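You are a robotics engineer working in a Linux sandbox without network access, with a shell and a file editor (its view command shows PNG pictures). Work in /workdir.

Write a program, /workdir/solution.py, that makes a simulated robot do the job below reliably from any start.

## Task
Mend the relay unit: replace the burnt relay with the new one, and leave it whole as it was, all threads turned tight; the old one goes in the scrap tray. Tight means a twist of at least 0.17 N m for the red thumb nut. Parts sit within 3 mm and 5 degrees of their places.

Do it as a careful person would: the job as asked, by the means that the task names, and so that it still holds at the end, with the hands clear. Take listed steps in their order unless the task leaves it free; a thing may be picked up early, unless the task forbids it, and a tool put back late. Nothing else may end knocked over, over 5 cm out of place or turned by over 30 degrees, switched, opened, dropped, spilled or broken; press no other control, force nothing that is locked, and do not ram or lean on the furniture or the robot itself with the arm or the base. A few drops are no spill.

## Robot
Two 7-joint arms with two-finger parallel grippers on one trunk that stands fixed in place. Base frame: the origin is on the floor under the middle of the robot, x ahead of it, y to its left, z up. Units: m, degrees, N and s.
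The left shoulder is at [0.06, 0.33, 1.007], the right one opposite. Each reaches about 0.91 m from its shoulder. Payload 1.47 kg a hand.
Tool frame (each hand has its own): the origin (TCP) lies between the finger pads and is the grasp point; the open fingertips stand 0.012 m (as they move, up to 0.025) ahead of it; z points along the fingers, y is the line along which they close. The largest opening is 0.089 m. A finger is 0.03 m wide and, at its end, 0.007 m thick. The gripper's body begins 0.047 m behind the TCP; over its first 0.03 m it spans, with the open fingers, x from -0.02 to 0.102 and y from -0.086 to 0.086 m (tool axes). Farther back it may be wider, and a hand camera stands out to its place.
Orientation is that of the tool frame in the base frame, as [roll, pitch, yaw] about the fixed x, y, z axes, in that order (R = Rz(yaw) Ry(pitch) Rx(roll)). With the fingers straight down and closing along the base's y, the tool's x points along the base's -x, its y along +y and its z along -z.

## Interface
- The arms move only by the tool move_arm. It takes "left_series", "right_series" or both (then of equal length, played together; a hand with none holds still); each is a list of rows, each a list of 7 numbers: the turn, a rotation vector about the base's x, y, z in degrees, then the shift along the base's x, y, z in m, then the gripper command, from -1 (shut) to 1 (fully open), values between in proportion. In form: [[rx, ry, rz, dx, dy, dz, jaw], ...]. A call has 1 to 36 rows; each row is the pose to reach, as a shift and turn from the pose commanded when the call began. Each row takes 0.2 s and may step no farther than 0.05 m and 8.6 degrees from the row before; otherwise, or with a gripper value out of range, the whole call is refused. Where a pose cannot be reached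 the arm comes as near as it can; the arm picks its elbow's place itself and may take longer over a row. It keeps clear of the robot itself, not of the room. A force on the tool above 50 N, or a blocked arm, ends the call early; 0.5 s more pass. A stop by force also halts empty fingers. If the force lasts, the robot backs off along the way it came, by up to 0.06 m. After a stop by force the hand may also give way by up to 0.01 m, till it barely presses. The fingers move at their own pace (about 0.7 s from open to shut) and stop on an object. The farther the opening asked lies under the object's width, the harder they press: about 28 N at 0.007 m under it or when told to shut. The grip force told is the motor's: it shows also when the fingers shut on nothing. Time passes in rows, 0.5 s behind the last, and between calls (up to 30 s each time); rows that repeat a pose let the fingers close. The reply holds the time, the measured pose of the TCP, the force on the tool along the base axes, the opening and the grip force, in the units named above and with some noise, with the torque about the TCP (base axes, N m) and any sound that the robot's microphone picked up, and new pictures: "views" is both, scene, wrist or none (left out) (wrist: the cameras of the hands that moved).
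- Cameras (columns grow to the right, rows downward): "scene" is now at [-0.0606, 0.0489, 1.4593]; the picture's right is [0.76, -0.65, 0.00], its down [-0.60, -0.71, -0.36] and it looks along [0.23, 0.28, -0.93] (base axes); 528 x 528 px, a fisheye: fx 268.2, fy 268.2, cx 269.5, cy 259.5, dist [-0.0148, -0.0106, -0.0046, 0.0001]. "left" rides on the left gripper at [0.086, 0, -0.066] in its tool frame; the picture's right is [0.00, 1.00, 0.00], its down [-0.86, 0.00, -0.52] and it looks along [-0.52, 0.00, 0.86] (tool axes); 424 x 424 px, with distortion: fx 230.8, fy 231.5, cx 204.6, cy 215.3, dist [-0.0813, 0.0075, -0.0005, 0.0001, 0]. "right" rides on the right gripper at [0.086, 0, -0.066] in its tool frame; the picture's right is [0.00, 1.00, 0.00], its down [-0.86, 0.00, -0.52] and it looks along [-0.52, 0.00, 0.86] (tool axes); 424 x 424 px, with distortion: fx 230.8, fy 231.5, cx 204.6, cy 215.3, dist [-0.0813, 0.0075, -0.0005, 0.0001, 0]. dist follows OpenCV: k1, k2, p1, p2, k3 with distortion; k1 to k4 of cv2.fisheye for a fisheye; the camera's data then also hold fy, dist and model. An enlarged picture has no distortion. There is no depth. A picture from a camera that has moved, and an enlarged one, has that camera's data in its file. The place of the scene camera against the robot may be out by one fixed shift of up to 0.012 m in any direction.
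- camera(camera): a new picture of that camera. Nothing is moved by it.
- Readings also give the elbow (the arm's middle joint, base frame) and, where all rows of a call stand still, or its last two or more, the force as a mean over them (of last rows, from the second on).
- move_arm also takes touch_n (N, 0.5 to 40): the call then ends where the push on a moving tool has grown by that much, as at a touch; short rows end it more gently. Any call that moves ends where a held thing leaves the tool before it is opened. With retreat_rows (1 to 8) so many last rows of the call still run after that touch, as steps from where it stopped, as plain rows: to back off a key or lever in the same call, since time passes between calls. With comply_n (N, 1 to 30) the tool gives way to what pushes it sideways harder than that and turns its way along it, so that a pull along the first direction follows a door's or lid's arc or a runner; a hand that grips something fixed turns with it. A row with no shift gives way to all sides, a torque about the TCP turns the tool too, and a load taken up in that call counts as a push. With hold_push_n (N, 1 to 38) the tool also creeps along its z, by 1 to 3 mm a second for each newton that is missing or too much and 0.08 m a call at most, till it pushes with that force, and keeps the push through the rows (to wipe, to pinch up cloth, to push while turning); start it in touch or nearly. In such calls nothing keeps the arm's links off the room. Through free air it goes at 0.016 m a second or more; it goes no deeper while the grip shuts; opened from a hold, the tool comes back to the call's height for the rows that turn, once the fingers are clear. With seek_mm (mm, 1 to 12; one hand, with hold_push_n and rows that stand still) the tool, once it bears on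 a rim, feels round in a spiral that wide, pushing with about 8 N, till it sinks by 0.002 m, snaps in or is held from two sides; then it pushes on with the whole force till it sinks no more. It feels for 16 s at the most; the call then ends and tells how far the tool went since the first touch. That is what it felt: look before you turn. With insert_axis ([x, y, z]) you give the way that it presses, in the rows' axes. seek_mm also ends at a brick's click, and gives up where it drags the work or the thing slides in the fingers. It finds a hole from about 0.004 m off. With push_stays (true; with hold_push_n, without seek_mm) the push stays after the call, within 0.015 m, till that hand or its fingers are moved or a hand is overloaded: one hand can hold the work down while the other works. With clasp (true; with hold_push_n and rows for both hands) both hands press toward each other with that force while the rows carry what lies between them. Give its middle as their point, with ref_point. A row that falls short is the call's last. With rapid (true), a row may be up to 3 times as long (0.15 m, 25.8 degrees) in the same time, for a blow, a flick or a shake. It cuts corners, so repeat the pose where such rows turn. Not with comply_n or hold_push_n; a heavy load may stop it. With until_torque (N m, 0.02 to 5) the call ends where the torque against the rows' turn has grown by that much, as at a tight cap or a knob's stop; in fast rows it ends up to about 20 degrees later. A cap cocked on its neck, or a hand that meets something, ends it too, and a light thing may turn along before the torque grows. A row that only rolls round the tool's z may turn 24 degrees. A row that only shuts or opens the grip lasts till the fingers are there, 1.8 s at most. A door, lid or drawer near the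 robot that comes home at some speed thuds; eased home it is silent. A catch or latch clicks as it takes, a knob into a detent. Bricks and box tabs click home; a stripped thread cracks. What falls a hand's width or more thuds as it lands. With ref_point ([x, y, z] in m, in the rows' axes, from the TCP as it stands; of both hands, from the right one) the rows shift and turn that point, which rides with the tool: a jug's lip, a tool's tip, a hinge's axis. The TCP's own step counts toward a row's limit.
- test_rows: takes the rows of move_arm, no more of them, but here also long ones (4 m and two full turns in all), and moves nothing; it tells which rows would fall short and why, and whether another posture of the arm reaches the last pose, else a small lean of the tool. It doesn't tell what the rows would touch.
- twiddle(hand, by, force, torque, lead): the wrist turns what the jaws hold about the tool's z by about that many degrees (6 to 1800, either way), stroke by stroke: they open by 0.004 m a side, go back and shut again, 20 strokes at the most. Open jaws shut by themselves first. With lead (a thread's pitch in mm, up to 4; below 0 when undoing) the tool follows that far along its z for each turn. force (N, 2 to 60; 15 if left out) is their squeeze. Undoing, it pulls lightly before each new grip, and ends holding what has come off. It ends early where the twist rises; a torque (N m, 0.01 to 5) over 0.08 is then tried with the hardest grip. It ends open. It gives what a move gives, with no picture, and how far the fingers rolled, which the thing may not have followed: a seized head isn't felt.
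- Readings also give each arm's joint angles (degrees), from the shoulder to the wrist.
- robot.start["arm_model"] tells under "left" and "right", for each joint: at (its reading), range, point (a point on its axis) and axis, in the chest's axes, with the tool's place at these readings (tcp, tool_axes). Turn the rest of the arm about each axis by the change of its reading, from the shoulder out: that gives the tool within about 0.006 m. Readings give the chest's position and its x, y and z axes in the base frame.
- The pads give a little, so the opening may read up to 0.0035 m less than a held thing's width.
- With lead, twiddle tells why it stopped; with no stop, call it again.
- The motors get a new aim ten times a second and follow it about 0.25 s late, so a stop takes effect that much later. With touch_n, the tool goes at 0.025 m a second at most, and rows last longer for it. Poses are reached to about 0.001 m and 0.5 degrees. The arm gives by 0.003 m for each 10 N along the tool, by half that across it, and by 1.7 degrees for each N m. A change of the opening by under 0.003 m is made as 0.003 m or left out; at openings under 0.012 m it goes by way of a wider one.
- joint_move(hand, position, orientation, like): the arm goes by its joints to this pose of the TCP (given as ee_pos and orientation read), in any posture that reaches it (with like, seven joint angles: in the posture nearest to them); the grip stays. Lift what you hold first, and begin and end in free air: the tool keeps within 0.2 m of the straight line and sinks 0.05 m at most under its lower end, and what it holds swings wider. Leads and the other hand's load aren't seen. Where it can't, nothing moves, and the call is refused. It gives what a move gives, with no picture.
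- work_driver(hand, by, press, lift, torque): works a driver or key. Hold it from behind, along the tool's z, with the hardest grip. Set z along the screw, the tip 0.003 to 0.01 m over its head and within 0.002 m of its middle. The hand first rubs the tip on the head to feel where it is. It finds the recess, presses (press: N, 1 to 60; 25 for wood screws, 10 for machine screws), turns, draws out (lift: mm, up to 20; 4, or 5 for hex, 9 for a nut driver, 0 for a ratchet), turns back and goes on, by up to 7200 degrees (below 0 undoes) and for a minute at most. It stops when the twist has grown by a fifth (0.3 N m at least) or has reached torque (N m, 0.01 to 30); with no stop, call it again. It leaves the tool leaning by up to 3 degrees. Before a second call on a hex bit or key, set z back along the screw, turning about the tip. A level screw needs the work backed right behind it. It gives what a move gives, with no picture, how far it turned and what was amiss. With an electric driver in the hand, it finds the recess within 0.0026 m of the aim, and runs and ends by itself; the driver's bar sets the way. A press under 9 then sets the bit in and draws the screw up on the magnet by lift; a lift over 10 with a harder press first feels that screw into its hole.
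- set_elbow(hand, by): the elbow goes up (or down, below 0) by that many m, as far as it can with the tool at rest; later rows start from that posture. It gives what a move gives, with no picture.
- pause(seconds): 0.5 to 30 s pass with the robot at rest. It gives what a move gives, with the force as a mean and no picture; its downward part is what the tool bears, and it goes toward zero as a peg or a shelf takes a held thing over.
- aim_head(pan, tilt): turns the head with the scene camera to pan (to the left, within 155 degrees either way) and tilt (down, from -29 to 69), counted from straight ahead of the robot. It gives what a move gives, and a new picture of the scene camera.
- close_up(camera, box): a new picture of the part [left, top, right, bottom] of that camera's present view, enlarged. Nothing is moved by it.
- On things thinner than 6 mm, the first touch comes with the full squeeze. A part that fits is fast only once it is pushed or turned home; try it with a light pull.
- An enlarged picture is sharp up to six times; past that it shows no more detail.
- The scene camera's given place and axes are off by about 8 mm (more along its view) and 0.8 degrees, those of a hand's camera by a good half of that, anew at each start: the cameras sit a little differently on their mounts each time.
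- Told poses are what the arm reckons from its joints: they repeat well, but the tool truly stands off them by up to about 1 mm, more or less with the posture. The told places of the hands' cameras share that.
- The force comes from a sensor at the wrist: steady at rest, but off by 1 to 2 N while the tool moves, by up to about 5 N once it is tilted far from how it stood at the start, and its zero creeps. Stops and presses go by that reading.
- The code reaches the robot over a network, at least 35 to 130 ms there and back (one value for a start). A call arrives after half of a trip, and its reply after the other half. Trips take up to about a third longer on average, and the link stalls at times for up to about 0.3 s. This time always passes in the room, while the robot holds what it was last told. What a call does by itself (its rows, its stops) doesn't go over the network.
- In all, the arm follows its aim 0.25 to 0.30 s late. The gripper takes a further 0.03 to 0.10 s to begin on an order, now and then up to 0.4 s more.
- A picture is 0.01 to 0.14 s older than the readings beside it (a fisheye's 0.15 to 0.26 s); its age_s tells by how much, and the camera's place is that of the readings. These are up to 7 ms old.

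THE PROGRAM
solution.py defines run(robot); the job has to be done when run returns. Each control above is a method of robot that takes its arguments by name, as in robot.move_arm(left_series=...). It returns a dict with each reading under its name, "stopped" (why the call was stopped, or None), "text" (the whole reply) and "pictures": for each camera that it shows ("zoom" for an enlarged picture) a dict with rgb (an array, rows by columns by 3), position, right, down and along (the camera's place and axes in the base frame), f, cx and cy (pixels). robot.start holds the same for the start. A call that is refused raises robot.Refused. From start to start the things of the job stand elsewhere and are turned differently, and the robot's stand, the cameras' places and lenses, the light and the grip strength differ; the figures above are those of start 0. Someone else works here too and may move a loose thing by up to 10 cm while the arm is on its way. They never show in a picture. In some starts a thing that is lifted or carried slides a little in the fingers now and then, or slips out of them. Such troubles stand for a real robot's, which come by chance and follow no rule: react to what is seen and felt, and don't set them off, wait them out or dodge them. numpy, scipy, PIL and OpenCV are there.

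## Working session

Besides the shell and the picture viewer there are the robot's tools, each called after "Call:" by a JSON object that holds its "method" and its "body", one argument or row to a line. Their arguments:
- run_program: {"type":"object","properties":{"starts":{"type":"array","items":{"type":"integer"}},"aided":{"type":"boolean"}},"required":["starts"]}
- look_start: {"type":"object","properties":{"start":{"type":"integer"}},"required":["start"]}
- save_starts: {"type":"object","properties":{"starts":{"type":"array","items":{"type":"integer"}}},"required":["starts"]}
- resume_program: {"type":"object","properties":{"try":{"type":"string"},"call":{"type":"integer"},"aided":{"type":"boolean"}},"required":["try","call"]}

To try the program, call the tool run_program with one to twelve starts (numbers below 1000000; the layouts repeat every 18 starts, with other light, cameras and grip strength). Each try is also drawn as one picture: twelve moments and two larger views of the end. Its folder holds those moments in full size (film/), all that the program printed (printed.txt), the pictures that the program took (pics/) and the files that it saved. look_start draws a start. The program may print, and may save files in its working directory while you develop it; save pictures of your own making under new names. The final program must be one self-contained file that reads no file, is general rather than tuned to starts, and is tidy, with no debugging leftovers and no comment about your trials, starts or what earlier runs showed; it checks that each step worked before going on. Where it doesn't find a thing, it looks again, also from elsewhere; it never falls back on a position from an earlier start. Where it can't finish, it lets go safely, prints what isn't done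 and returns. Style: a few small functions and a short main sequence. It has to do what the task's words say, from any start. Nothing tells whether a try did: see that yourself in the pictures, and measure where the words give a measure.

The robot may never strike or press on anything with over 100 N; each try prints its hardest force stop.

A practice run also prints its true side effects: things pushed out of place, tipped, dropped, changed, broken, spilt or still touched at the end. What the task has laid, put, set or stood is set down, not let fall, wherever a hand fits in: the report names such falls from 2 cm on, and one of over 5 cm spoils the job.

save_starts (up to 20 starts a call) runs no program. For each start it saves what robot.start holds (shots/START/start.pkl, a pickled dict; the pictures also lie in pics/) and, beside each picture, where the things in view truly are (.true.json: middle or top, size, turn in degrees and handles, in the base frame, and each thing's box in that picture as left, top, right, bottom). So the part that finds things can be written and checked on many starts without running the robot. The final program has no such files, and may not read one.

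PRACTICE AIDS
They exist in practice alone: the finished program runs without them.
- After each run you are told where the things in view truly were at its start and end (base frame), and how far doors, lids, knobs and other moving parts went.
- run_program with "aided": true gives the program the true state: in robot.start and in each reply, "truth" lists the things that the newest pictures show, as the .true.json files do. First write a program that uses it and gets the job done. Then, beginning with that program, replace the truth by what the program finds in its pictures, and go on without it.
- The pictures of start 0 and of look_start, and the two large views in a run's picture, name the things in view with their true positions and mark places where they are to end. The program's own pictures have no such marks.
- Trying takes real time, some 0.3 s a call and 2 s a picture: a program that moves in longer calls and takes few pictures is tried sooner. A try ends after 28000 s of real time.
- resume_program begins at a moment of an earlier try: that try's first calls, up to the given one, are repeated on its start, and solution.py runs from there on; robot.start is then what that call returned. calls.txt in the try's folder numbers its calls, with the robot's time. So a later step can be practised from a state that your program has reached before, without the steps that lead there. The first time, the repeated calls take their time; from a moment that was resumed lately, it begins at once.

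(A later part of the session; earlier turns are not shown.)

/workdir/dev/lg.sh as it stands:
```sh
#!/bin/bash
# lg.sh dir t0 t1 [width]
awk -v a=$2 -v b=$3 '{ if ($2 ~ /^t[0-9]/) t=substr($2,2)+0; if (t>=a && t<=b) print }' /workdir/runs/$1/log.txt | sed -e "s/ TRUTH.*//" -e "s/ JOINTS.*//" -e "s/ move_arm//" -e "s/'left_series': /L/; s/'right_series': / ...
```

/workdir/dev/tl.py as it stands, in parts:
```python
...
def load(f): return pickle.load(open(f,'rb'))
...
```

```bash
cd /workdir; cat dev/wrap.py; cat dev/tl.py; dev/lg.sh 009_start8 0 200 220 | head -80; ls runs/009_start8 | head -50
```

```text
# ---- development wrapper
import sys as _sys, pickle as _pickle, time as _time
_run = run
_DROPS = {}      # kind name -> (chance per loaded call, most)
class _Proxy:
    def __init__(s, robot):
        s._r = robot; s.start = robot.start; s.Refused = robot.Refused; s._f = open('log.txt', 'w'); s._n = 0; s._t = 0
        s._rng = np.random.default_rng(int(robot.start['pictures']['left']['rgb'].sum())); s._dropped = {}; s._elbow = 0
    def note(s, *a):
        s._f.write('      # ' + ' '.join(str(x) for x in a) + '\n'); s._f.flush()
    def _drop(s, side, kw):
        arm = next(a for a in _arms if a.side == side); key = side + '_series'; rows = kw[key]
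        if not arm.load or 'hold_push_n' in kw or kw.get('touch_n', 9) < 4.5 or arm.load.name not in _DROPS: return None
        chance, most = _DROPS[arm.load.name]
        if s._dropped.get(arm.load.name, 0) >= most or s._rng.random() > chance * len(rows) / 20: return None
        s._dropped[arm.load.name] = s._dropped.get(arm.load.name, 0) + 1
        k = int(s._rng.integers(len(rows))) + 1; wide = 2 * (arm.gap + 0.02) / WIDEST - 1
        s._r.move_arm(**{key: rows[:k]})
        r = s._r.move_arm(**{key: [[0] * 6 + [wide]]})
        print('INJECTED drop of', arm.load.name, 'at', r[side + '_ee_pos'], 'row', k, 'of', len(rows))
        s._r.move_arm(**{key: [[0] * 5 + [0.03, wide]]})
        r = dict(s._r.move_arm(**{key: [[0] * 6 + [-1]]})); r['stopped'] = 'the held thing left the tool'
        return r
    def __getattr__(s, name):
        def call(**kw):
            f = _sys._getframe(1); chain = []
            while f and f.f_code.co_name != 'run':
                if f.f_code.co_name not in ('play', 'follow', 'stay', 'go', 'attempt', '<listcomp>'): chain.append(f.f_code.co_name)
                f = f.f_back
            s._n += 1
            side = 'right' if 'right_series' in kw or kw.get('hand') == 'right' or kw.get('camera') == 'right' else 'left'
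            opt = {k: (len(v) if k.endswith('series') else v) for k, v in kw.items() if k not in ('hand', 'camera', 'like', 'box', 'position', 'orientation')}
            try:
                r = (name == 'move_arm' and s._drop(side, kw)) or getattr(s._r, name)(**kw)
            except Exception as e:
                s.note('REFUSED', name, opt, e); raise
            s._t = r.get('t', s._t)
            line = f"{s._n} t{s._t} {'<'.join(chain[:4])} {name} {opt}"
            if side + '_ee_pos' in r and name != 'close_up':
                e = (Rotation.from_euler('xyz', r[side + '_orientation'], degrees=True) * Arm.DOWN).as_euler('ZYX', degrees=True).round().astype(int).tolist()
                line += f" {r[side+'_ee_pos']} {e} gap {r[side+'_finger_gap']} F{r[side+'_contact_force']}"
                s._elbow = max(s._elbow, r['left_elbow'][1])
                extra = [l for l in r['text'].split('\n') if not l.startswith(('left_', 'right_', 'chest', 'head', 't: ', 'hardest press')) and 'joints allow' not in l and 'stops so far' not in l]
                if extra: line += ' || ' + ' | '.join(extra)
                line += f" JOINTS {np.round(r[side+'_joint angles']).astype(int).tolist()} elbow {r[side+'_elbow']}"
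            for cam, p in r.get('pictures', {}).items():
                from PIL import Image
                tag = f"{s._n:04d}_{chain[1] if len(chain) > 1 else 'x'}"
                Image.fromarray(p['rgb']).save(tag + '.jpg', quality=92)
                _pickle.dump(dict(pic=p, truth=r.get('truth'), arms={a.side: dict(pos=a.pose.pos, rot=a.pose.rot.as_matrix(), mount=a.mount, tint=a.bench_tint, gap=a.gap) for a in _arms}), open(tag + '.pkl', 'wb'))
                if r.get('truth'):
                    line += ' TRUTH ' + '; '.join(f"{t['name']} {t.get('centre')} {t.get('yaw')} {t.get('tilt', '')}" for t in r['truth'] if any(k in t['name'] for k in ('thumb nut', 'relay', 'scrap tray')) and 'leaflet' not in t['name'] and 'centre' in t)
            s._f.write(line + '\n'); s._f.flush()
            return r
        return call
_arms = []
def _fmt(x):
    if isinstance(x, Pose): return f"P({np.round(x.pos, 4).tolist()},yaw {yaw_of(x):.0f},tip {tipped(x):.0f})"
    if isinstance(x, Grasp): return f"G({x.arm.side},{np.round(x.offset * 1e3, 1).tolist()},{np.round(x.attitude).tolist()},{x.opening:.3f})"
    if isinstance(x, np.ndarray): return str(np.round(x, 4).tolist())
    if isinstance(x, (tuple, list)): return '(' + ','.join(_fmt(y) for y in x) + ')'
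    if isinstance(x, (float, np.floating)): return f'{x:.4f}'
    if isinstance(x, Kind): return x.name
    return str(x)[:60]
def run(robot):
    import warnings; warnings.simplefilter('ignore')
    p = _Proxy(robot); g = globals()
    init = Arm.__init__
    def new_init(self, *a): init(self, *a); _arms.append(self)
    Arm.__init__ = new_init
    def traced(name):
        fn = g[name]
        def w(*a, **k):
            r = fn(*a, **k)
            if name != 'fit' or _sys._getframe(1).f_code.co_name != 'best_pose':
                p.note(name, next((x.name for x in a if isinstance(x, Kind)), ''), '->', _fmt(r))
            return r
        w.__code__ = w.__code__.replace(co_name='play'); g[name] = w
    for name in _TRACED:
        if name in g: traced(name)
    def logged_print(*a):
        p.note('PRINT', *a); _sys.stdout.write(f't{p._t} ' + ' '.join(str(x) for x in a) + '\n')
    g['print'] = logged_print
    robot.aim_head(pan=12, tilt=50)
    t0 = _time.process_time()
    _run(p)
    logged_print('calls', p._n, 'cpu', round(_time.process_time() - t0), 'elbow y', p._elbow)
_TRACED = ['fit', 'best_pose', 'plan_grasp', 'solve_mount', 'feel_top', 'nut_rise', 'seat', 'bring']
import sys,glob,pickle,time,importlib.util
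import numpy as np, cv2
from PIL import Image
np.set_printoptions(suppress=True,precision=4,linewidth=200)
src=''.join(open(f).read() for f in sorted(glob.glob('/workdir/dev/src/*.py')))
exec(compile(src,'src','exec'),globals())
def load(f): return pickle.load(open(f,'rb'))
def btint(d):
    rgb=load(glob.glob(d+'/*survey.pkl')[0])['pic']['rgb'].astype(float); t=tint_of(rgb); return np.median(t[(t<0.75)&(rgb[...,1]>50)])
def draw(view,items,size=300,colour=None):
    im=view.picture['rgb'].copy()
    if colour: im=(im*0.6+view.masks[colour][...,None]*100).astype(np.uint8)
    for pts,c in items:
        h=cv2.convexHull((view.project(pts)*16).astype(np.int32)); cv2.polylines(im,[h],True,c,1,cv2.LINE_AA,4)
    return cv2.resize(im,(size,size),interpolation=cv2.INTER_AREA)
def sheet(ims,cols,name='dev/m.png'):
    while len(ims)%cols: ims.append(np.zeros_like(ims[0]))
    Image.fromarray(np.vstack([np.hstack(ims[i:i+cols]) for i in range(0,len(ims),cols)])).save('/workdir/'+name)
1 t3.3 spread_arms {R7} [0.42,-0.2707,1.0896] [0,0,0] gap 0.0887 F[0.3,0.1,0.0]
2 t4.5 spread_arms {L3} [0.4199,0.1498,1.0901] [0,0,0] gap 0.0887 F[0.1,0.3,0.5]
3 t5.7 swing<rise<rest<spread_arms joint_move {} [0.42,-0.2703,1.09] [-20,0,0] gap 0.0887 F[0.0,0.1,0.3]
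4 t7.2 swing<rise<find_nuts<find_unit {L1} [0.4195,0.1501,1.0897] [0,0,0] gap 0.0 F[0.1,0.1,0.0]
5 t8.2 swing<rise<find_nuts<find_unit joint_move {} [0.4705,0.1797,1.0904] [0,0,0] gap 0.0 F[0.2,-0.1,-0.2]
6 t8.2 look<find_nuts<find_unit
7 t8.2 look<sight_nut<find_unit
      # fit nut -> (P([0.5974,0.1719,0.817],yaw 0,tip 0),0.8787)
8 t8.2 look<sight_nut<find_unit
      # fit nut -> (P([0.5978,0.0375,0.8157],yaw 0,tip 0),0.8862)
9 t10.2 swing<travel<find_unit {L1} [0.47,0.1796,1.0901] [0,0,0] gap 0.0701 F[0.1,-0.1,0.0]
10 t12.9 swing<travel<find_unit joint_move {} [0.5524,0.1044,0.9005] [90,0,0] gap 0.0701 F[0.3,-0.1,0.3]
11 t15.6 travel<find_unit {L10} [0.6021,0.0368,1.0485] [130,0,0] gap 0.0701 F[0.4,-0.2,-0.2]
12 t15.6 look<sight_nut<find_unit
      # fit nut -> (P([0.5994,0.0284,0.8173],yaw 0,tip 0),0.8711)
13 t17.5 swing<travel<find_unit joint_move {} [0.5522,0.1051,0.8998] [90,0,0] gap 0.0701 F[0.1,-0.2,-0.1]
14 t21.4 travel<find_unit {L16} [0.6021,0.0364,1.0484] [5,0,0] gap 0.0701 F[0.1,0.0,-0.1]
15 t21.4 look<sight_nut<find_unit
      # fit nut -> (P([0.5969,0.0377,0.8179],yaw 0,tip 0),0.8717)
16 t23.9 swing<travel<find_unit joint_move {} [0.5514,0.1047,0.8998] [90,0,0] gap 0.0701 F[0.2,0.0,0.0]
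17 t27.6 travel<find_unit {L15} [0.6022,0.1731,0.9013] [5,0,0] gap 0.0701 F[0.1,0.2,0.0]
18 t27.6 look<sight_nut<find_unit
      # fit nut -> (P([0.5966,0.1708,0.8185],yaw 0,tip 0),0.8814)
19 t30.6 travel<find_unit {L11} [0.6023,0.1728,0.9709] [65,0,0] gap 0.0701 F[0.2,-0.1,-0.1]
20 t30.6 look<sight_nut<find_unit
      # fit nut -> (P([0.5951,0.1659,0.8192],yaw 0,tip 0),0.8807)
21 t34.2 travel<find_unit {L13} [0.6023,0.173,0.9763] [130,0,0] gap 0.0701 F[-0.1,-0.1,-0.2]
22 t34.2 look<sight_nut<find_unit
      # fit nut -> (P([0.5997,0.1626,0.8182],yaw 0,tip 0),0.8792)
23 t37.7 travel<feel_top<find_unit {L10} [0.6025,0.1051,1.0115] [90,0,0] gap 0.0 F[0.1,0.1,0.0]
24 t43.9 feel<feel_top<find_unit {L28,touch_n: 2.5} [0.6019,0.1049,0.9278] [90,0,0] gap 0.0 F[0.3,-0.1,0.1]
25 t50.0 feel<feel_top<find_unit {L27,touch_n: 2.5} [0.6018,0.1049,0.8473] [90,0,0] gap 0.0 F[0.1,-0.1,-0.1]
26 t54.2 feel<feel_top<find_unit {L31,touch_n: 2} [0.6022,0.1044,0.8312] [90,0,0] gap 0.0 F[0.2,0.0,0.4] || stopped in row 18 touch
27 t55.2 feel_top<find_unit {L1} [0.6022,0.1049,0.8508] [90,0,0] gap 0.0 F[0.3,-0.3,0.1]
      # feel_top  -> 0.0667
      # solve_mount  -> ([0.0009,0.004,0.004,-0.0028,0.0005,0.0054],([0.6004,0.1676,0.8137],[0.6006,0.0337,0.8137]))
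28 t57.9 travel<rise<survey<find {L10} [0.5505,0.1017,0.9001] [90,0,0] gap 0.0 F[0.0,-0.3,0.1]
29 t60.5 swing<rise<survey<find joint_move {} [0.4804,0.1503,1.0899] [0,0,0] gap 0.0 F[0.0,0.1,-0.1]
30 t60.5 look<survey<find<make_ready
31 t62.2 swing<travel<inspect<find {L1} [0.4808,0.1505,1.09] [0,0,0] gap 0.0701 F[0.4,-0.3,-0.1]
32 t64.9 swing<travel<inspect<find joint_move {} [0.5511,0.1008,0.8998] [90,0,0] gap 0.0701 F[0.3,0.0,0.3]
33 t67.3 travel<inspect<find<make_ready {L9} [0.6577,-0.0036,0.8845] [90,0,0] gap 0.0701 F[0.1,0.0,-0.1]
34 t67.3 look<inspect<find<make_ready
35 t69.4 travel<inspect<find<make_ready {L6} [0.6303,-0.0455,0.8847] [90,0,0] gap 0.0701 F[0.2,0.0,-0.1]
36 t69.4 look<inspect<find<make_ready
      # best_pose new relay -> (P([0.7528,-0.1029,0.7537],yaw 109,tip 90),0.7640)
      # plan_grasp new relay -> G(right,[-2.9,-0.9,17.9],[-71.0,-0.0,10.0],0.050)
37 t72.6 travel<rise<rest<move_aside {L9} [0.5501,0.1006,0.8995] [90,0,0] gap 0.0701 F[0.1,0.1,-0.1]
38 t74.9 swing<rise<rest<move_aside joint_move {} [0.4328,0.2579,1.0836] [25,-1,0] gap 0.0701 F[0.5,0.2,0.0] || the left forearm leant on something,up to 16 N | stopped: the arm was blocked (forearm on something outside)
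      # PRINT the left arm was stopped; looking again
39 t76.4 swing<rise<survey<find {L1} [0.4322,0.2585,1.0841] [25,-1,1] gap 0.0 F[0.3,0.0,0.1] || the left forearm leant on something,up to 13 N
40 t78.4 swing<rise<survey<find joint_move {} [0.4806,0.1515,1.0896] [0,0,0] gap 0.0 F[0.2,0.0,-0.1] || the left forearm leant on something,up to 6 N
41 t78.4 look<survey<find<make_ready
42 t80.8 swing<travel<inspect<find {L1} [0.4807,0.1506,1.0894] [0,0,0] gap 0.0701 F[0.0,0.0,-0.1]
43 t83.5 swing<travel<inspect<find joint_move {} [0.5505,0.1006,0.8995] [90,0,0] gap 0.0701 F[0.0,0.0,-0.3]
44 t85.9 travel<inspect<find<make_ready {L9} [0.6589,-0.0039,0.8846] [90,0,0] gap 0.0701 F[0.2,0.2,-0.2]
45 t85.9 look<inspect<find<make_ready
46 t87.9 travel<inspect<find<make_ready {L6} [0.6307,-0.0457,0.885] [90,0,0] gap 0.0701 F[0.1,0.1,-0.1]
47 t87.9 look<inspect<find<make_ready
      # best_pose new relay -> (P([0.7531,-0.1029,0.7537],yaw 109,tip 90),0.7611)
      # plan_grasp new relay -> G(right,[-2.9,-0.9,17.9],[-71.0,-0.0,10.0],0.050)
48 t91.3 travel<rise<rest<move_aside {L9} [0.5503,0.1005,0.8996] [90,0,0] gap 0.0701 F[0.0,0.0,0.0]
49 t94.5 swing<rise<rest<move_aside joint_move {} [0.4323,0.2569,1.082] [25,-1,0] gap 0.0701 F[0.3,0.2,-0.1] || the left forearm leant on something,up to 25 N | stopped: the arm was blocked (forearm on something outside)
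      # PRINT the left arm was stopped; looking again
50 t95.9 swing<rise<survey<find {L1} [0.4324,0.2569,1.0819] [25,-1,0] gap 0.0 F[0.2,0.3,0.0]
51 t97.3 swing<rise<survey<find joint_move {} [0.4808,0.1498,1.09] [0,0,0] gap 0.0 F[0.3,-0.2,0.0]
52 t97.3 look<survey<find<make_ready
53 t99.0 swing<travel<inspect<find {L1} [0.4804,0.1504,1.0893] [0,0,0] gap 0.0701 F[0.2,0.0,-0.3]
54 t101.6 swing<travel<inspect<find joint_move {} [0.5509,0.1012,0.899] [90,0,0] gap 0.0701 F[0.1,-0.3,-0.2]
55 t104.1 travel<inspect<find<make_ready {L9} [0.6569,-0.003,0.8845] [90,0,0] gap 0.0701 F[0.0,0.1,-0.1]
56 t104.1 look<inspect<find<make_ready
57 t106.1 travel<inspect<find<make_ready {L6} [0.6289,-0.0452,0.8842] [90,0,0] gap 0.0701 F[-0.1,0.2,-0.2]
58 t106.1 look<inspect<find<make_ready
      # best_pose new relay -> (P([0.7529,-0.1029,0.7537],yaw 109,tip 90),0.7648)
      # plan_grasp new relay -> G(right,[-2.9,-0.9,17.9],[-71.0,-0.0,10.0],0.050)
59 t109.2 travel<rise<rest<move_aside {L9} [0.5499,0.1005,0.8996] [90,0,0] gap 0.0701 F[0.0,0.0,-0.2]
60 t113.0 swing<rise<rest<move_aside joint_move {} [0.4287,0.2625,1.0821] [23,-1,1] gap 0.0701 F[0.3,0.0,0.0] || the left forearm leant on something,up to 96 N | stopped: the arm was blocked (forearm on something outside
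      # PRINT the left arm was stopped; looking again
61 t114.5 swing<rise<survey<find {L1} [0.4285,0.262,1.0818] [23,-1,1] gap 0.0 F[0.2,-0.1,-0.2]
62 t116.5 swing<rise<survey<find joint_move {} [0.4804,0.1515,1.0895] [0,0,0] gap 0.0 F[0.3,0.2,-0.1]
0006_find_nuts.jpg
0006_find_nuts.pkl
0007_sight_nut.jpg
0007_sight_nut.pkl
0008_sight_nut.jpg
0008_sight_nut.pkl
0012_sight_nut.jpg
0012_sight_nut.pkl
0015_sight_nut.jpg
0015_sight_nut.pkl
0018_sight_nut.jpg
0018_sight_nut.pkl
0020_sight_nut.jpg
0020_sight_nut.pkl
0022_sight_nut.jpg
0022_sight_nut.pkl
0030_survey.jpg
0030_survey.pkl
0034_inspect.jpg
0034_inspect.pkl
0036_inspect.jpg
0036_inspect.pkl
0041_survey.jpg
0041_survey.pkl
0045_inspect.jpg
0045_inspect.pkl
0047_inspect.jpg
0047_inspect.pkl
0052_survey.jpg
0052_survey.pkl
0056_inspect.jpg
0056_inspect.pkl
0058_inspect.jpg
0058_inspect.pkl
0063_survey.jpg
0063_survey.pkl
0067_inspect.jpg
0067_inspect.pkl
0069_inspect.jpg
0069_inspect.pkl
0074_survey.jpg
0074_survey.pkl
0078_inspect.jpg
0078_inspect.pkl
0080_inspect.jpg
0080_inspect.pkl
0085_survey.jpg
0085_survey.pkl
0089_inspect.jpg
0089_inspect.pkl
```

```bash
cd /workdir; grep -n "leant" runs/009_start8/log.txt runs/009_start9/log.txt | sed -e 's/^\(.\{150\}\).*JOINTS/\1 JOINTS/' | head -20; grep -h -E "^(5|10|29|37|38|39|40) " runs/009_start8/log.txt | sed -e 's/ gap.*JOINTS/ JOINTS/' ; grep -l leant runs/*/log.txt; cat dev/t_map.py; ls runs/009_start8/film | head -20
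```

```text
runs/009_start8/log.txt:49:38 t74.9 swing<rise<rest<move_aside joint_move {} [0.4328, 0.2579, 1.0836] [25, -1, 0] gap 0.0701 F[0.5, 0.2, 0.0] || the l JOINTS [34, -21, -18, 118, -7, 82, -138] elbow [0.0208, 0.3762, 1.2981]
runs/009_start8/log.txt:51:39 t76.4 swing<rise<survey<find move_arm {'left_series': 1} [0.4322, 0.2585, 1.0841] [25, -1, 1] gap 0.0 F[0.3, 0.0, 0.1] | JOINTS [34, -21, -18, 118, -8, 82, -138] elbow [0.021, 0.3761, 1.2992]
runs/009_start8/log.txt:52:40 t78.4 swing<rise<survey<find joint_move {} [0.4806, 0.1515, 1.0896] [0, 0, 0] gap 0.0 F[0.2, 0.0, -0.1] || the left fore JOINTS [40, -4, -17, 101, -1, 83, -156] elbow [0.092, 0.323, 1.3029]
runs/009_start8/log.txt:63:49 t94.5 swing<rise<rest<move_aside joint_move {} [0.4323, 0.2569, 1.082] [25, -1, 0] gap 0.0701 F[0.3, 0.2, -0.1] || the l JOINTS [27, -20, -13, 118, -5, 81, -139] elbow [0.0169, 0.3649, 1.299]
runs/009_start8/log.txt:77:60 t113.0 swing<rise<rest<move_aside joint_move {} [0.4287, 0.2625, 1.0821] [23, -1, 1] gap 0.0701 F[0.3, 0.0, 0.0] || the  JOINTS [27, -21, -13, 118, -5, 82, -142] elbow [0.015, 0.3661, 1.2989]
runs/009_start8/log.txt:91:71 t132.4 swing<rise<rest<move_aside joint_move {} [0.4345, 0.2574, 1.0832] [25, -1, 0] gap 0.0701 F[-0.1, 0.4, -0.5] || th JOINTS [27, -20, -12, 118, -5, 81, -139] elbow [0.0179, 0.364, 1.3]
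runs/009_start8/log.txt:105:82 t152.5 swing<rise<rest<move_aside joint_move {} [0.4249, 0.2586, 1.0817] [21, 0, 1] gap 0.0701 F[0.5, 0.2, 0.1] || the  JOINTS [27, -21, -12, 118, -5, 83, -143] elbow [0.016, 0.3649, 1.299]
runs/009_start8/log.txt:119:93 t170.8 swing<rise<rest<move_aside joint_move {} [0.4326, 0.2574, 1.0822] [25, -1, 0] gap 0.0701 F[0.1, 0.3, -0.4] || th JOINTS [27, -20, -12, 118, -5, 81, -140] elbow [0.0171, 0.3639, 1.2999]
runs/009_start8/log.txt:133:104 t190.1 swing<rise<rest<move_aside joint_move {} [0.4239, 0.261, 1.0813] [20, 0, 1] gap 0.0701 F[0.1, -0.2, -0.2] || th JOINTS [27, -21, -12, 118, -6, 83, -144] elbow [0.014, 0.3659, 1.299]
runs/009_start8/log.txt:147:115 t207.4 swing<rise<rest<move_aside joint_move {} [0.4327, 0.2576, 1.0831] [25, -1, 0] gap 0.0701 F[0.2, 0.0, -0.3] || t JOINTS [34, -21, -18, 118, -7, 82, -138] elbow [0.0199, 0.3759, 1.2981]
runs/009_start8/log.txt:149:116 t208.8 swing<rise<survey<find move_arm {'left_series': 1} [0.4326, 0.2585, 1.0835] [25, -1, 0] gap 0.0 F[0.1, -0.1, -0 JOINTS [34, -21, -18, 118, -7, 82, -137] elbow [0.0209, 0.3761, 1.299]
runs/009_start8/log.txt:150:117 t210.2 swing<rise<survey<find joint_move {} [0.4804, 0.1493, 1.0903] [0, 0, 0] gap 0.0 F[0.0, -0.3, 0.1] || the left f JOINTS [40, -4, -16, 101, -1, 83, -156] elbow [0.092, 0.322, 1.3029]
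runs/009_start8/log.txt:161:126 t225.9 swing<rise<rest<move_aside joint_move {} [0.4317, 0.2581, 1.0825] [24, -1, 1] gap 0.0701 F[0.2, -0.1, -0.2] ||  JOINTS [28, -20, -13, 118, -6, 82, -140] elbow [0.017, 0.3661, 1.2991]
runs/009_start8/log.txt:175:137 t244.2 swing<rise<rest<move_aside joint_move {} [0.433, 0.2577, 1.0825] [25, -1, 0] gap 0.0701 F[0.3, 0.0, -0.2] || th JOINTS [27, -20, -13, 118, -5, 81, -140] elbow [0.0171, 0.364, 1.3]
runs/009_start8/log.txt:189:148 t261.4 swing<rise<rest<move_aside joint_move {} [0.4329, 0.2585, 1.0832] [25, -1, 0] gap 0.0701 F[0.1, -0.4, -0.2] ||  JOINTS [33, -21, -18, 118, -7, 82, -138] elbow [0.019, 0.3762, 1.2981]
runs/009_start8/log.txt:191:149 t262.8 swing<rise<survey<find move_arm {'left_series': 1} [0.4323, 0.2594, 1.0843] [24, -1, 0] gap 0.0 F[0.0, -0.1, 0. JOINTS [33, -21, -18, 118, -7, 82, -138] elbow [0.0198, 0.3762, 1.298]
runs/009_start8/log.txt:192:150 t264.0 swing<rise<survey<find joint_move {} [0.4805, 0.1492, 1.0898] [0, 0, 0] gap 0.0 F[0.3, -0.4, -0.2] || the left  JOINTS [40, -4, -16, 101, -1, 83, -156] elbow [0.0931, 0.322, 1.3031]
runs/009_start8/log.txt:203:159 t279.7 swing<rise<rest<move_aside joint_move {} [0.4271, 0.2559, 1.0808] [22, 0, 1] gap 0.0701 F[0.3, -0.3, -0.1] || t JOINTS [28, -21, -13, 118, -5, 82, -142] elbow [0.016, 0.366, 1.2989]
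runs/009_start9/log.txt:46:35 t64.0 swing<rise<rest<move_aside joint_move {} [0.4332, 0.2586, 1.0855] [24, -1, 0] gap 0.0699 F[0.2, 0.2, 0.3] || the l JOINTS [34, -21, -18, 117, -7, 82, -138] elbow [0.021, 0.376, 1.2991]
runs/009_start9/log.txt:48:36 t65.3 swing<rise<survey<find move_arm {'left_series': 1} [0.4333, 0.2598, 1.0856] [24, -1, 0] gap 0.0 F[-0.1, 0.2, 0.3]  JOINTS [34, -21, -18, 117, -7, 82, -138] elbow [0.0219, 0.3759, 1.299]
5 t8.2 swing<rise<find_nuts<find_unit joint_move {} [0.4705, 0.1797, 1.0904] [0, 0, 0] JOINTS [26, -8, -5, 105, -1, 83, -159] elbow [0.072, 0.329, 1.304]
10 t12.9 swing<travel<find_unit joint_move {} [0.5524, 0.1044, 0.9005] [90, 0, 0] JOINTS [24, 17, 0, 106, 0, 57, -65] elbow [0.1851, 0.2728, 1.271]
29 t60.5 swing<rise<survey<find joint_move {} [0.4804, 0.1503, 1.0899] [0, 0, 0] JOINTS [33, -4, -9, 101, 0, 83, -157] elbow [0.09, 0.3199, 1.303]
37 t72.6 travel<rise<rest<move_aside move_arm {'left_series': 9} [0.5501, 0.1006, 0.8995] [90, 0, 0] JOINTS [24, 17, 2, 106, 0, 56, -65] elbow [0.1851, 0.274, 1.271]
38 t74.9 swing<rise<rest<move_aside joint_move {} [0.4328, 0.2579, 1.0836] [25, -1, 0] JOINTS [34, -21, -18, 118, -7, 82, -138] elbow [0.0208, 0.3762, 1.2981]
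39 t76.4 swing<rise<survey<find move_arm {'left_series': 1} [0.4322, 0.2585, 1.0841] [25, -1, 1] JOINTS [34, -21, -18, 118, -8, 82, -138] elbow [0.021, 0.3761, 1.2992]
40 t78.4 swing<rise<survey<find joint_move {} [0.4806, 0.1515, 1.0896] [0, 0, 0] JOINTS [40, -4, -17, 101, -1, 83, -156] elbow [0.092, 0.323, 1.3029]
runs/008_start5/log.txt
runs/008_start8/log.txt
runs/008_start9/log.txt
runs/009_start8/log.txt
runs/009_start9/log.txt
from tl import *
class FakeRobot:
    def __init__(s,i): s.start=load(f'shots/{i%18}/start.pkl')
def site_for(f):
    D=load(f); a=D['arms']['left']; i=int(f.split('start')[1].split('/')[0])
    site=Site(FakeRobot(i)); site.left.mount=a['mount']; site.left.bench_tint=a['tint']
    U=UNITS[i%18]; site.measure([np.array([U[0],U[1]+s*0.067,0.814]) for s in (1,-1)])
    view=View(D['pic'],a['mount'],colour_masks(D['pic']['rgb'],a['tint']))
    return site,view,D
UNITS=[(.6,.15),(.6,.15),(.6,.1),(.6,.15),(.65,.1),(.55,.1),(.6,.1),(.7,.1),(.6,.1),(.65,.1),(.55,.1),(.65,.2),(.65,.1),(.6,.1),(.6,.15),(.65,.2),(.6,.2),(.55,.1)]
def map_image(site,marks=()):
    h=site.heights(0)-0.74; im=cv2.applyColorMap(np.uint8(np.clip(np.sqrt(np.maximum(h,0)/0.3),0,1)*255),cv2.COLORMAP_TURBO)[...,::-1].copy()
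    im[site.bench==0]//=2
    for p in marks: cv2.circle(im,tuple(int(c) for c in site.cells(p)),4,(255,255,255),-1)
    return im
if __name__=='__main__':
    ims=[]
    for f in sys.argv[1:]:
        site,view,D=site_for(f); site.remap(view); site.relays=[site.relays[0],site.relays[2]]; site.cover=None; L=site.left
        found={K.name:[(p-site.unit.pos)[:2].round(3).tolist() for p in blobs(K,view,0.755,site.searchable(view,K))] for K in (NEW,TRAY,NUT,BURNT,COVER)}
        sp=[tipping_spot(site,L,NEW),site.free_spot(L,(-.09,.01),site.across,0.04,0.12)]+[site.free_spot(L,(-0.065,y),(300,0,0),0.025) for y in (0.125,-0.125)]
        print(f[5:],{k:v for k,v in found.items() if v})
        ims+=[cv2.resize(view.picture['rgb'],(380,380),interpolation=cv2.INTER_AREA)[:260],map_image(site,sp)]
    sheet(ims,4)
00_0s.png
01_13s.png
02_34s.png
03_55s.png
04_73s.png
05_91s.png
06_113s.png
07_138s.png
08_168s.png
09_201s.png
10_241s.png
11_281s.png
```

```bash
cd /workdir; ls runs/009_start8/ | grep -v -E "^0[0-9]{3}_"; ls shots/8 shots/8/pics; python3 - <<'E'
import json,glob
for f in glob.glob('shots/8/pics/*scene.true.json'):
    for t in json.load(open(f)) if isinstance(json.load(open(f)),list) else json.load(open(f)).get('things'): print(t)
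E
```

```text
calls.txt
film
film.png
log.txt
pics
printed.txt
solution.py
shots/8:
pics
start.pkl

shots/8/pics:
000_left.json
000_left.png
000_left.true.json
000_right.json
000_right.png
000_right.true.json
000_scene.json
000_scene.png
000_scene.true.json
{'name': 'clear relay cover', 'centre': [0.6, 0.1, 0.783], 'size': [0.156, 0.052, 0.047], 'yaw': -90.0, 'tilt': 0, 'foot_top_z': [0.76, 0.807], 'box': [265, 281, 312, 310]}
{'name': 'relay', 'centre': [0.6, 0.142, 0.782], 'size': [0.028, 0.028, 0.037], 'yaw': -90.0, 'tilt': 0, 'foot_top_z': [0.763, 0.8], 'box': [274, 286, 283, 298]}
{'name': 'relay', 'centre': [0.754, -0.109, 0.754], 'size': [0.028, 0.028, 0.037], 'yaw': -71.0, 'tilt': 90, 'foot_top_z': [0.74, 0.768], 'box': [343, 276, 354, 286]}
{'name': 'relay', 'centre': [0.6, 0.058, 0.782], 'size': [0.028, 0.028, 0.037], 'yaw': -90.0, 'tilt': 0, 'foot_top_z': [0.763, 0.8], 'box': [296, 291, 305, 303]}
{'name': 'red thumb nut', 'centre': [0.6, 0.167, 0.814], 'size': [0.025, 0.024, 0.014], 'yaw': -90.0, 'tilt': 0, 'foot_top_z': [0.807, 0.821]}
{'name': 'red thumb nut', 'centre': [0.6, 0.033, 0.814], 'size': [0.025, 0.024, 0.014], 'yaw': -90.0, 'tilt': 0, 'foot_top_z': [0.807, 0.821]}
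{'name': 'burnt relay', 'centre': [0.6, 0.1, 0.782], 'size': [0.028, 0.028, 0.037], 'yaw': -90.0, 'tilt': 0, 'foot_top_z': [0.763, 0.8], 'box': [284, 289, 295, 301]}
{'name': 'switcher scrap', 'top': [0.578, 0.278, 0.744], 'size': [0.104, 0.084], 'yaw': -115.0}
{'name': 'scrap tray', 'centre': [0.578, 0.278, 0.751], 'size': [0.11, 0.09, 0.022], 'yaw': -115.0, 'tilt': 0, 'foot_top_z': [0.74, 0.762], 'box': [220, 281, 259, 311]}
```

```bash
cd /workdir; cat > dev/elb.py <<'E'
import re,sys,collections
for d in sys.argv[1:]:
    seen={}
    for l in open(f'runs/{d}/log.txt'):
        m=re.search(r'elbow \[([-\d.]+), ([-\d.]+), ([-\d.]+)\]',l)
        if m and float(m[2])>0.335:
            w=l.split(); k=w[2]
            p=re.search(r'\} (\[[^\]]*\] \[[^\]]*\])',l)[1]
            if k not in seen or seen[k][0]<float(m[2]): seen[k]=(float(m[2]),w[0],w[1],p,re.search(r'JOINTS (\[[^\]]*\])',l)[1],m[0],'LEANT' if 'leant' in l else '')
    print(d)
    for k,v in sorted(seen.items(),key=lambda kv:-kv[1][0])[:5]: print('  ',k,*v[1:])
E
python3 dev/elb.py 009_start3 009_start5 009_start11 009_start15; python3 dev/t_map.py runs/009_start8/0006_find_nuts.pkl runs/009_start8/0030_survey.pkl runs/009_start9/0006_find_nuts.pkl runs/009_start5/0006_find_nuts.pkl
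```

```text
009_start3
   swing<rise<rest<withdraw 402 t984.1 [0.4201, 0.2697, 1.0905] [20, 0, 0] [35, -24, -20, 118, -8, 84, -143] elbow [0.0109, 0.386, 1.295] 
   swing<rise<find_nuts<find_unit 5 t15.9 [0.4703, 0.1798, 1.0903] [0, 0, 0] [40, -8, -18, 105, -3, 83, -157] elbow [0.0759, 0.3377, 1.3042] 
   swing<travel<find_unit 9 t17.7 [0.4702, 0.1798, 1.0903] [0, 0, 0] [40, -8, -18, 105, -3, 83, -158] elbow [0.0759, 0.3377, 1.3042] 
009_start5
   spread_arms 2 t5.1 [0.42, 0.1499, 1.0903] [0, 0, 0] [52, -16, -22, 112, -6, 83, -148] elbow [0.0548, 0.3681, 1.302] 
   swing<rise<find_nuts<find_unit 4 t8.2 [0.4202, 0.1503, 1.09] [0, 0, 0] [52, -16, -22, 112, -6, 83, -148] elbow [0.0548, 0.3681, 1.302] 
   swing<rise<survey<take_nut_off 525 t1072.5 [0.4291, 0.1499, 1.09] [0, 0, 0] [49, -14, -20, 110, -5, 83, -150] elbow [0.0579, 0.3592, 1.303] 
   swing<travel<nut_rise<take_nut_off 527 t1074.0 [0.4291, 0.1499, 1.0899] [0, 0, 0] [49, -14, -20, 110, -5, 83, -150] elbow [0.0589, 0.3589, 1.3031] 
   swing<rise<rest<withdraw 629 t1392.0 [0.4194, 0.2703, 1.0906] [20, 0, 0] [20, -22, -8, 118, -3, 84, -147] elbow [0.0031, 0.3589, 1.2981] 
009_start11
   travel<inspect<find<scrap_old_relay 208 t688.0 [0.6101, 0.4797, 0.8854] [90, 0, 0] [-9, 24, -7, 99, 4, 57, -108] elbow [0.223, 0.363, 1.254] 
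   travel<put<scrap_old_relay 216 t703.6 [0.6098, 0.4308, 0.8055] [90, 0, 0] [-7, 28, -4, 106, 2, 45, -102] elbow [0.2441, 0.3561, 1.2392] 
   travel<find_unit 15 t29.8 [0.6521, 0.2686, 0.8639] [5, 0, 0] [-8, 31, 17, 94, -10, 57, -162] elbow [0.253, 0.3421, 1.2329] 
   swing<rise<find_nuts<find_unit 5 t15.6 [0.4696, 0.1798, 1.0901] [0, 0, 0] [40, -8, -18, 105, -3, 83, -157] elbow [0.075, 0.338, 1.3039] 
   swing<travel<find_unit 9 t17.5 [0.4695, 0.1799, 1.0902] [0, 0, 0] [40, -8, -18, 105, -3, 83, -158] elbow [0.075, 0.338, 1.3039] 
009_start15
   swing<rise<rest<withdraw 299 t813.8 [0.4195, 0.2702, 1.0898] [20, 0, 0] [35, -24, -20, 118, -8, 84, -143] elbow [0.0112, 0.3849, 1.295] 
   travel<find_unit 15 t30.7 [0.6463, 0.2683, 0.8639] [5, 0, 0] [-8, 30, 18, 95, -10, 57, -162] elbow [0.25, 0.3418, 1.236] 
   swing<rise<find_nuts<find_unit 5 t16.5 [0.4706, 0.1794, 1.0905] [0, 0, 0] [39, -8, -18, 105, -2, 83, -158] elbow [0.075, 0.3381, 1.304] 
   swing<travel<find_unit 9 t18.4 [0.4705, 0.1795, 1.0905] [0, 0, 0] [39, -8, -18, 105, -2, 83, -158] elbow [0.075, 0.3381, 1.304] 
009_start8/0006_find_nuts.pkl {'tray': [[-0.024, 0.185]], 'burnt relay': [[-0.176, -0.284]]}
009_start8/0030_survey.pkl {'new relay': [[0.158, -0.205]], 'tray': [[-0.023, 0.179]], 'cover': [[0.055, -0.007]]}
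009_start9/0006_find_nuts.pkl {'new relay': [[0.063, -0.129]], 'tray': [[0.009, 0.188]], 'burnt relay': [[0.03, -0.008]]}
009_start5/0006_find_nuts.pkl {'new relay': [[-0.018, -0.165]], 'tray': [[-0.165, -0.007]], 'burnt relay': [[0.017, -0.006]], 'cover': [[0.051, -0.007]]}
```

View /workdir/dev/m.png

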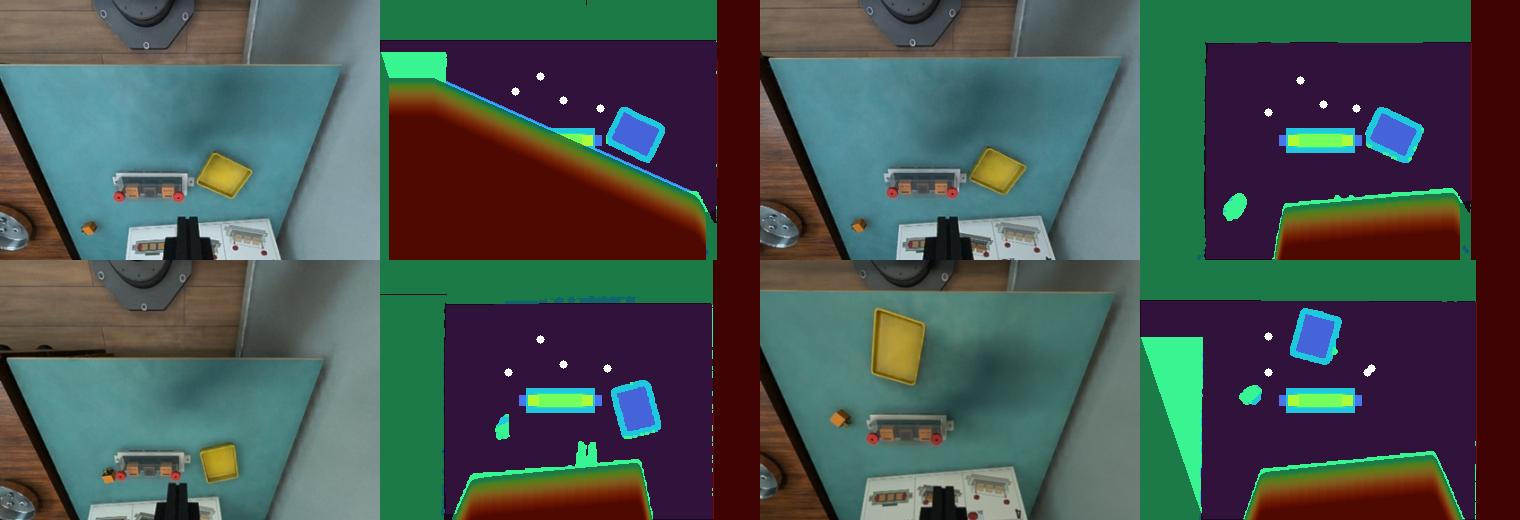

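```bash
cd /workdir; dev/lg.sh 009_start3 50 300 170 | grep -v -E "swing|look<|travel<rise|travel<inspect" | head -120
```

```text
      # best_pose new relay -> (P([0.4726,0.1611,0.7538],yaw -89,tip 90),0.7570)
      # plan_grasp new relay -> G(left,[0.0,0.0,17.5],[1.0,0.0,-0.0],0.055)
34 t65.3 travel<pick<move_aside<make_ready {L16} [0.4725,0.1607,0.8262] [1,0,0] gap 0.0553 F[0.0,0.1,-0.5]
      # fit new relay -> (P([0.4723,0.1607,0.7538],yaw -89,tip 90),0.8466)
36 t67.0 travel<take<pick<move_aside {L5} [0.4725,0.1609,0.8203] [1,0,0] gap 0.0553 F[-0.1,0.2,-0.1]
37 t70.2 feel<take<pick<move_aside {L13,touch_n: 4} [0.4724,0.1608,0.7715] [1,0,0] gap 0.0553 F[0.0,0.0,-0.1]
38 t71.9 jaws<grip<take<pick {L1} [0.4724,0.1608,0.7715] [1,0,0] gap 0.0368 F[0.0,0.2,-0.1]
39 t73.1 feel<take<pick<move_aside {L3,touch_n: 30} [0.4721,0.1609,0.7793] [1,0,0] gap 0.0368 F[-0.1,0.1,-0.4]
40 t76.7 travel<put<move_aside<make_ready {L15} [0.4613,0.1255,0.826] [82,0,0] gap 0.0368 F[0.1,0.2,-0.4]
41 t80.1 travel<put<move_aside<make_ready {L14} [0.4506,0.0906,0.7954] [165,0,0] gap 0.0368 F[-0.1,0.2,-0.6]
42 t81.5 feel<put<move_aside<make_ready {L4,touch_n: 4} [0.4507,0.0906,0.7808] [165,0,0] gap 0.0368 F[-0.2,0.2,-0.3]
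43 t84.4 feel<put<move_aside<make_ready {L25,touch_n: 2.5} [0.4506,0.0907,0.7714] [165,0,0] gap 0.0368 F[0.0,0.2,0.0] || stopped in row 12 touch
44 t85.4 jaws<release<put<move_aside {L1} [0.4506,0.0907,0.7714] [165,0,0] gap 0.0488 F[0.0,0.2,0.0]
45 t86.5 release<put<move_aside<make_ready {L2} [0.4508,0.0905,0.8063] [165,0,0] gap 0.0488 F[-0.1,0.1,-0.1]
      # best_pose new relay -> (P([0.4537,0.0967,0.7538],yaw 82,tip 90),0.5890)
      # best_pose new relay -> (P([0.4528,0.0973,0.7539],yaw 76,tip 88),0.8423)
      # plan_grasp new relay -> G(left,[0.0,0.0,17.5],[166.0,0.0,0.0],0.056)
55 t107.1 travel<pick<move_aside<make_ready {L15} [0.4534,0.0971,0.8266] [166,0,0] gap 0.056 F[-0.4,0.0,-0.2]
      # fit new relay -> (P([0.4532,0.097,0.7539],yaw 76,tip 88),0.8164)
57 t108.8 travel<take<pick<move_aside {L5} [0.4533,0.0973,0.8205] [166,0,0] gap 0.056 F[-0.3,0.1,0.0]
58 t112.0 feel<take<pick<move_aside {L13,touch_n: 4} [0.4533,0.097,0.7709] [166,0,0] gap 0.056 F[-0.2,0.1,0.1]
59 t113.5 jaws<grip<take<pick {L1} [0.4534,0.097,0.7711] [166,0,0] gap 0.0368 F[-0.3,0.1,0.2]
60 t114.8 feel<take<pick<move_aside {L3,touch_n: 30} [0.453,0.0971,0.7791] [166,0,0] gap 0.0368 F[-0.4,0.1,-0.4]
61 t117.1 travel<put<move_aside<make_ready {L9} [0.481,0.0811,0.7964] [165,0,0] gap 0.0368 F[-0.3,0.1,-0.4]
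62 t118.5 feel<put<move_aside<make_ready {L4,touch_n: 4} [0.481,0.0809,0.7817] [165,0,0] gap 0.0368 F[-0.4,0.1,-0.2]
63 t121.8 feel<put<move_aside<make_ready {L25,touch_n: 2.5} [0.4812,0.0807,0.7713] [165,0,0] gap 0.0368 F[-0.3,0.1,0.2] || stopped in row 14 touch
64 t122.8 jaws<release<put<move_aside {L1} [0.4812,0.0807,0.7712] [165,0,0] gap 0.0488 F[-0.3,0.0,0.0]
65 t123.8 release<put<move_aside<make_ready {L2} [0.4803,0.0809,0.806] [165,0,0] gap 0.0488 F[-0.2,0.2,-0.3]
      # best_pose new relay -> (P([0.4824,0.0869,0.7538],yaw 75,tip 90),0.7570)
      # plan_grasp new relay -> G(left,[0.0,0.0,17.5],[75.0,0.0,-0.0],0.046)
75 t141.0 travel<pick<move_aside<make_ready {L6} [0.4823,0.0865,0.8262] [75,0,0] gap 0.046 F[-0.1,-0.1,-0.1]
      # fit new relay -> (P([0.4833,0.084,0.7538],yaw 75,tip 90),0.8885)
77 t142.7 travel<take<pick<move_aside {L5} [0.483,0.0843,0.7962] [75,0,0] gap 0.046 F[-0.4,0.1,0.1]
78 t144.7 feel<take<pick<move_aside {L7,touch_n: 4} [0.4832,0.0842,0.7712] [75,0,0] gap 0.046 F[-0.3,0.0,0.1]
79 t145.9 jaws<grip<take<pick {L1} [0.4832,0.0841,0.7713] [75,0,0] gap 0.0 F[-0.4,0.1,0.2]
      # PRINT the fingers missed the new relay; looking again
80 t146.9 jaws<release<let_go {L1} [0.4832,0.0841,0.7713] [75,0,0] gap 0.012 F[-0.3,0.2,0.1]
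81 t147.9 release<let_go {L2} [0.4828,0.0842,0.8061] [75,0,0] gap 0.012 F[-0.3,-0.1,-0.2]
      # best_pose new relay -> (P([0.5052,0.0376,0.7538],yaw 82,tip 90),0.6690)
      # plan_grasp new relay -> G(left,[0.0,0.0,17.5],[82.0,0.0,-0.0],0.046)
91 t163.7 travel<pick<move_aside<make_ready {L6} [0.5052,0.0373,0.8266] [82,0,0] gap 0.046 F[-0.1,0.1,0.3]
      # fit new relay -> (P([0.5042,0.0375,0.7538],yaw 82,tip 90),0.7041)
93 t165.4 travel<take<pick<move_aside {L5} [0.504,0.0374,0.7965] [82,0,0] gap 0.046 F[-0.2,-0.2,0.0]
94 t167.4 feel<take<pick<move_aside {L7,touch_n: 4} [0.5044,0.0379,0.7712] [82,0,0] gap 0.046 F[-0.2,0.0,0.1]
95 t168.9 jaws<grip<take<pick {L1} [0.5044,0.0378,0.7714] [82,0,0] gap 0.0283 F[-0.1,0.0,0.2]
96 t170.1 feel<take<pick<move_aside {L3,touch_n: 30} [0.5045,0.0381,0.7791] [82,0,0] gap 0.0283 F[-0.1,0.1,-0.3]
97 t172.7 travel<put<move_aside<make_ready {L10} [0.4508,0.101,0.7958] [75,0,0] gap 0.0279 F[-0.1,0.0,-0.4]
98 t174.1 feel<put<move_aside<make_ready {L4,touch_n: 4} [0.4509,0.1008,0.7805] [75,0,0] gap 0.0279 F[-0.2,-0.1,-0.3]
99 t176.4 feel<put<move_aside<make_ready {L25,touch_n: 2.5} [0.4507,0.101,0.7738] [75,0,0] gap 0.0279 F[-0.1,0.0,0.5] || stopped in row 8 touch
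100 t177.4 jaws<release<put<move_aside {L1} [0.4507,0.101,0.7738] [75,0,0] gap 0.04 F[-0.2,0.0,0.2]
101 t178.3 release<put<move_aside<make_ready {L2} [0.4502,0.1012,0.8087] [75,0,0] gap 0.04 F[0.0,0.0,0.0]
      # best_pose new relay -> (P([0.4515,0.1004,0.7538],yaw 81,tip 90),0.6234)
      # plan_grasp new relay -> G(left,[0.0,0.0,17.5],[171.0,0.0,0.0],0.055)
111 t196.7 travel<pick<move_aside<make_ready {L15} [0.4506,0.1002,0.8266] [171,0,0] gap 0.0553 F[0.0,0.0,0.4]
      # fit new relay -> (P([0.4507,0.0992,0.7538],yaw 81,tip 90),0.6374)
113 t198.2 travel<take<pick<move_aside {L4} [0.45,0.0993,0.8199] [171,0,0] gap 0.0553 F[-0.1,0.1,0.1]
114 t201.3 feel<take<pick<move_aside {L13,touch_n: 4} [0.4508,0.0994,0.7717] [171,0,0] gap 0.0553 F[-0.1,0.0,0.0]
115 t202.3 jaws<grip<take<pick {L1} [0.4508,0.0994,0.7719] [171,0,0] gap 0.0372 F[-0.2,0.0,0.2]
116 t203.5 feel<take<pick<move_aside {L3,touch_n: 30} [0.4505,0.0994,0.7792] [171,0,0] gap 0.0372 F[-0.2,0.1,-0.3]
117 t206.1 travel<put<move_aside<make_ready {L10} [0.4804,0.0807,0.7961] [165,0,0] gap 0.0372 F[-0.1,0.0,-0.4]
118 t207.5 feel<put<move_aside<make_ready {L4,touch_n: 4} [0.4801,0.0808,0.781] [165,0,0] gap 0.0372 F[-0.3,0.1,-0.3]
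119 t210.3 feel<put<move_aside<make_ready {L25,touch_n: 2.5} [0.4809,0.0801,0.7719] [165,0,0] gap 0.0372 F[-0.1,0.0,0.2] || stopped in row 11 touch
120 t211.3 jaws<release<put<move_aside {L1} [0.4809,0.0802,0.7719] [165,0,0] gap 0.0491 F[-0.3,0.1,0.0]
121 t212.3 release<put<move_aside<make_ready {L2} [0.481,0.0811,0.8069] [165,0,0] gap 0.0491 F[-0.1,-0.1,0.0]
      # best_pose new relay -> (P([0.4828,0.0865,0.7538],yaw 81,tip 90),0.6586)
      # plan_grasp new relay -> G(left,[0.0,0.0,17.5],[171.0,0.0,0.0],0.055)
131 t231.7 travel<pick<move_aside<make_ready {L15} [0.4835,0.0865,0.8268] [172,0,0] gap 0.0553 F[0.0,0.1,0.2]
      # fit new relay -> (P([0.4822,0.0857,0.7538],yaw 81,tip 90),0.6576)
133 t233.4 travel<take<pick<move_aside {L5} [0.4822,0.0857,0.7961] [171,0,0] gap 0.0553 F[-0.2,0.0,0.0]
134 t235.4 feel<take<pick<move_aside {L7,touch_n: 4} [0.4823,0.0854,0.7713] [171,0,0] gap 0.0553 F[-0.1,0.0,0.1]
135 t237.1 jaws<grip<take<pick {L1} [0.4821,0.0855,0.7712] [171,0,0] gap 0.0372 F[-0.1,0.1,0.1]
136 t238.3 feel<take<pick<move_aside {L3,touch_n: 30} [0.4817,0.0854,0.7792] [171,0,0] gap 0.0372 F[-0.1,0.1,-0.5]
137 t240.3 travel<put<move_aside<make_ready {L7} [0.4506,0.1008,0.7955] [165,0,0] gap 0.0372 F[0.0,0.0,-0.4]
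138 t241.7 feel<put<move_aside<make_ready {L4,touch_n: 4} [0.4498,0.1004,0.78] [165,0,0] gap 0.0372 F[-0.1,0.1,-0.5]
139 t244.6 feel<put<move_aside<make_ready {L25,touch_n: 2.5} [0.4508,0.1005,0.7713] [165,0,0] gap 0.0372 F[-0.1,0.0,0.1] || stopped in row 12 touch
140 t245.6 jaws<release<put<move_aside {L1} [0.4507,0.1005,0.7712] [165,0,0] gap 0.0491 F[-0.3,0.1,-0.1]
141 t246.6 release<put<move_aside<make_ready {L2} [0.4502,0.1008,0.8059] [165,0,0] gap 0.0491 F[-0.3,0.2,-0.3]
      # best_pose new relay -> (P([0.453,0.1067,0.7538],yaw 82,tip 90),0.6621)
      # plan_grasp new relay -> G(left,[0.0,0.0,17.5],[172.0,0.0,0.0],0.055)
151 t265.8 travel<pick<move_aside<make_ready {L15} [0.453,0.1062,0.8268] [172,0,0] gap 0.0549 F[-0.5,-0.3,-0.1]
      # fit new relay -> (P([0.4523,0.1063,0.7538],yaw 82,tip 90),0.6514)
153 t267.3 travel<take<pick<move_aside {L4} [0.4522,0.1066,0.8204] [172,0,0] gap 0.0549 F[-0.1,0.1,0.0]
154 t270.5 feel<take<pick<move_aside {L13,touch_n: 4} [0.452,0.1064,0.7711] [172,0,0] gap 0.0549 F[-0.2,-0.1,0.0]
155 t272.2 jaws<grip<take<pick {L1} [0.4519,0.1063,0.7713] [172,0,0] gap 0.0372 F[-0.1,-0.1,0.0]
156 t273.4 feel<take<pick<move_aside {L3,touch_n: 30} [0.4517,0.1066,0.7793] [172,0,0] gap 0.0372 F[-0.2,0.0,-0.5]
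157 t276.0 travel<put<move_aside<make_ready {L10} [0.4797,0.0806,0.7959] [165,0,0] gap 0.0372 F[-0.2,0.1,-0.4]
158 t277.4 feel<put<move_aside<make_ready {L4,touch_n: 4} [0.4801,0.0808,0.7801] [165,0,0] gap 0.0372 F[0.0,-0.1,-0.3]
159 t280.2 feel<put<move_aside<make_ready {L25,touch_n: 2.5} [0.4804,0.0808,0.7715] [165,0,0] gap 0.0372 F[-0.2,0.1,-0.1] || stopped in row 12 touch
160 t281.2 jaws<release<put<move_aside {L1} [0.4804,0.0808,0.7715] [165,0,0] gap 0.0491 F[-0.2,0.1,0.0]
161 t282.2 release<put<move_aside<make_ready {L2} [0.4795,0.0811,0.8069] [165,0,0] gap 0.0491 F[-0.1,0.1,-0.1]
      # best_pose new relay -> (P([0.4813,0.0873,0.7538],yaw 74,tip 90),0.7461)
      # plan_grasp new relay -> G(left,[0.0,0.0,17.5],[164.0,0.0,0.0],0.055)
```

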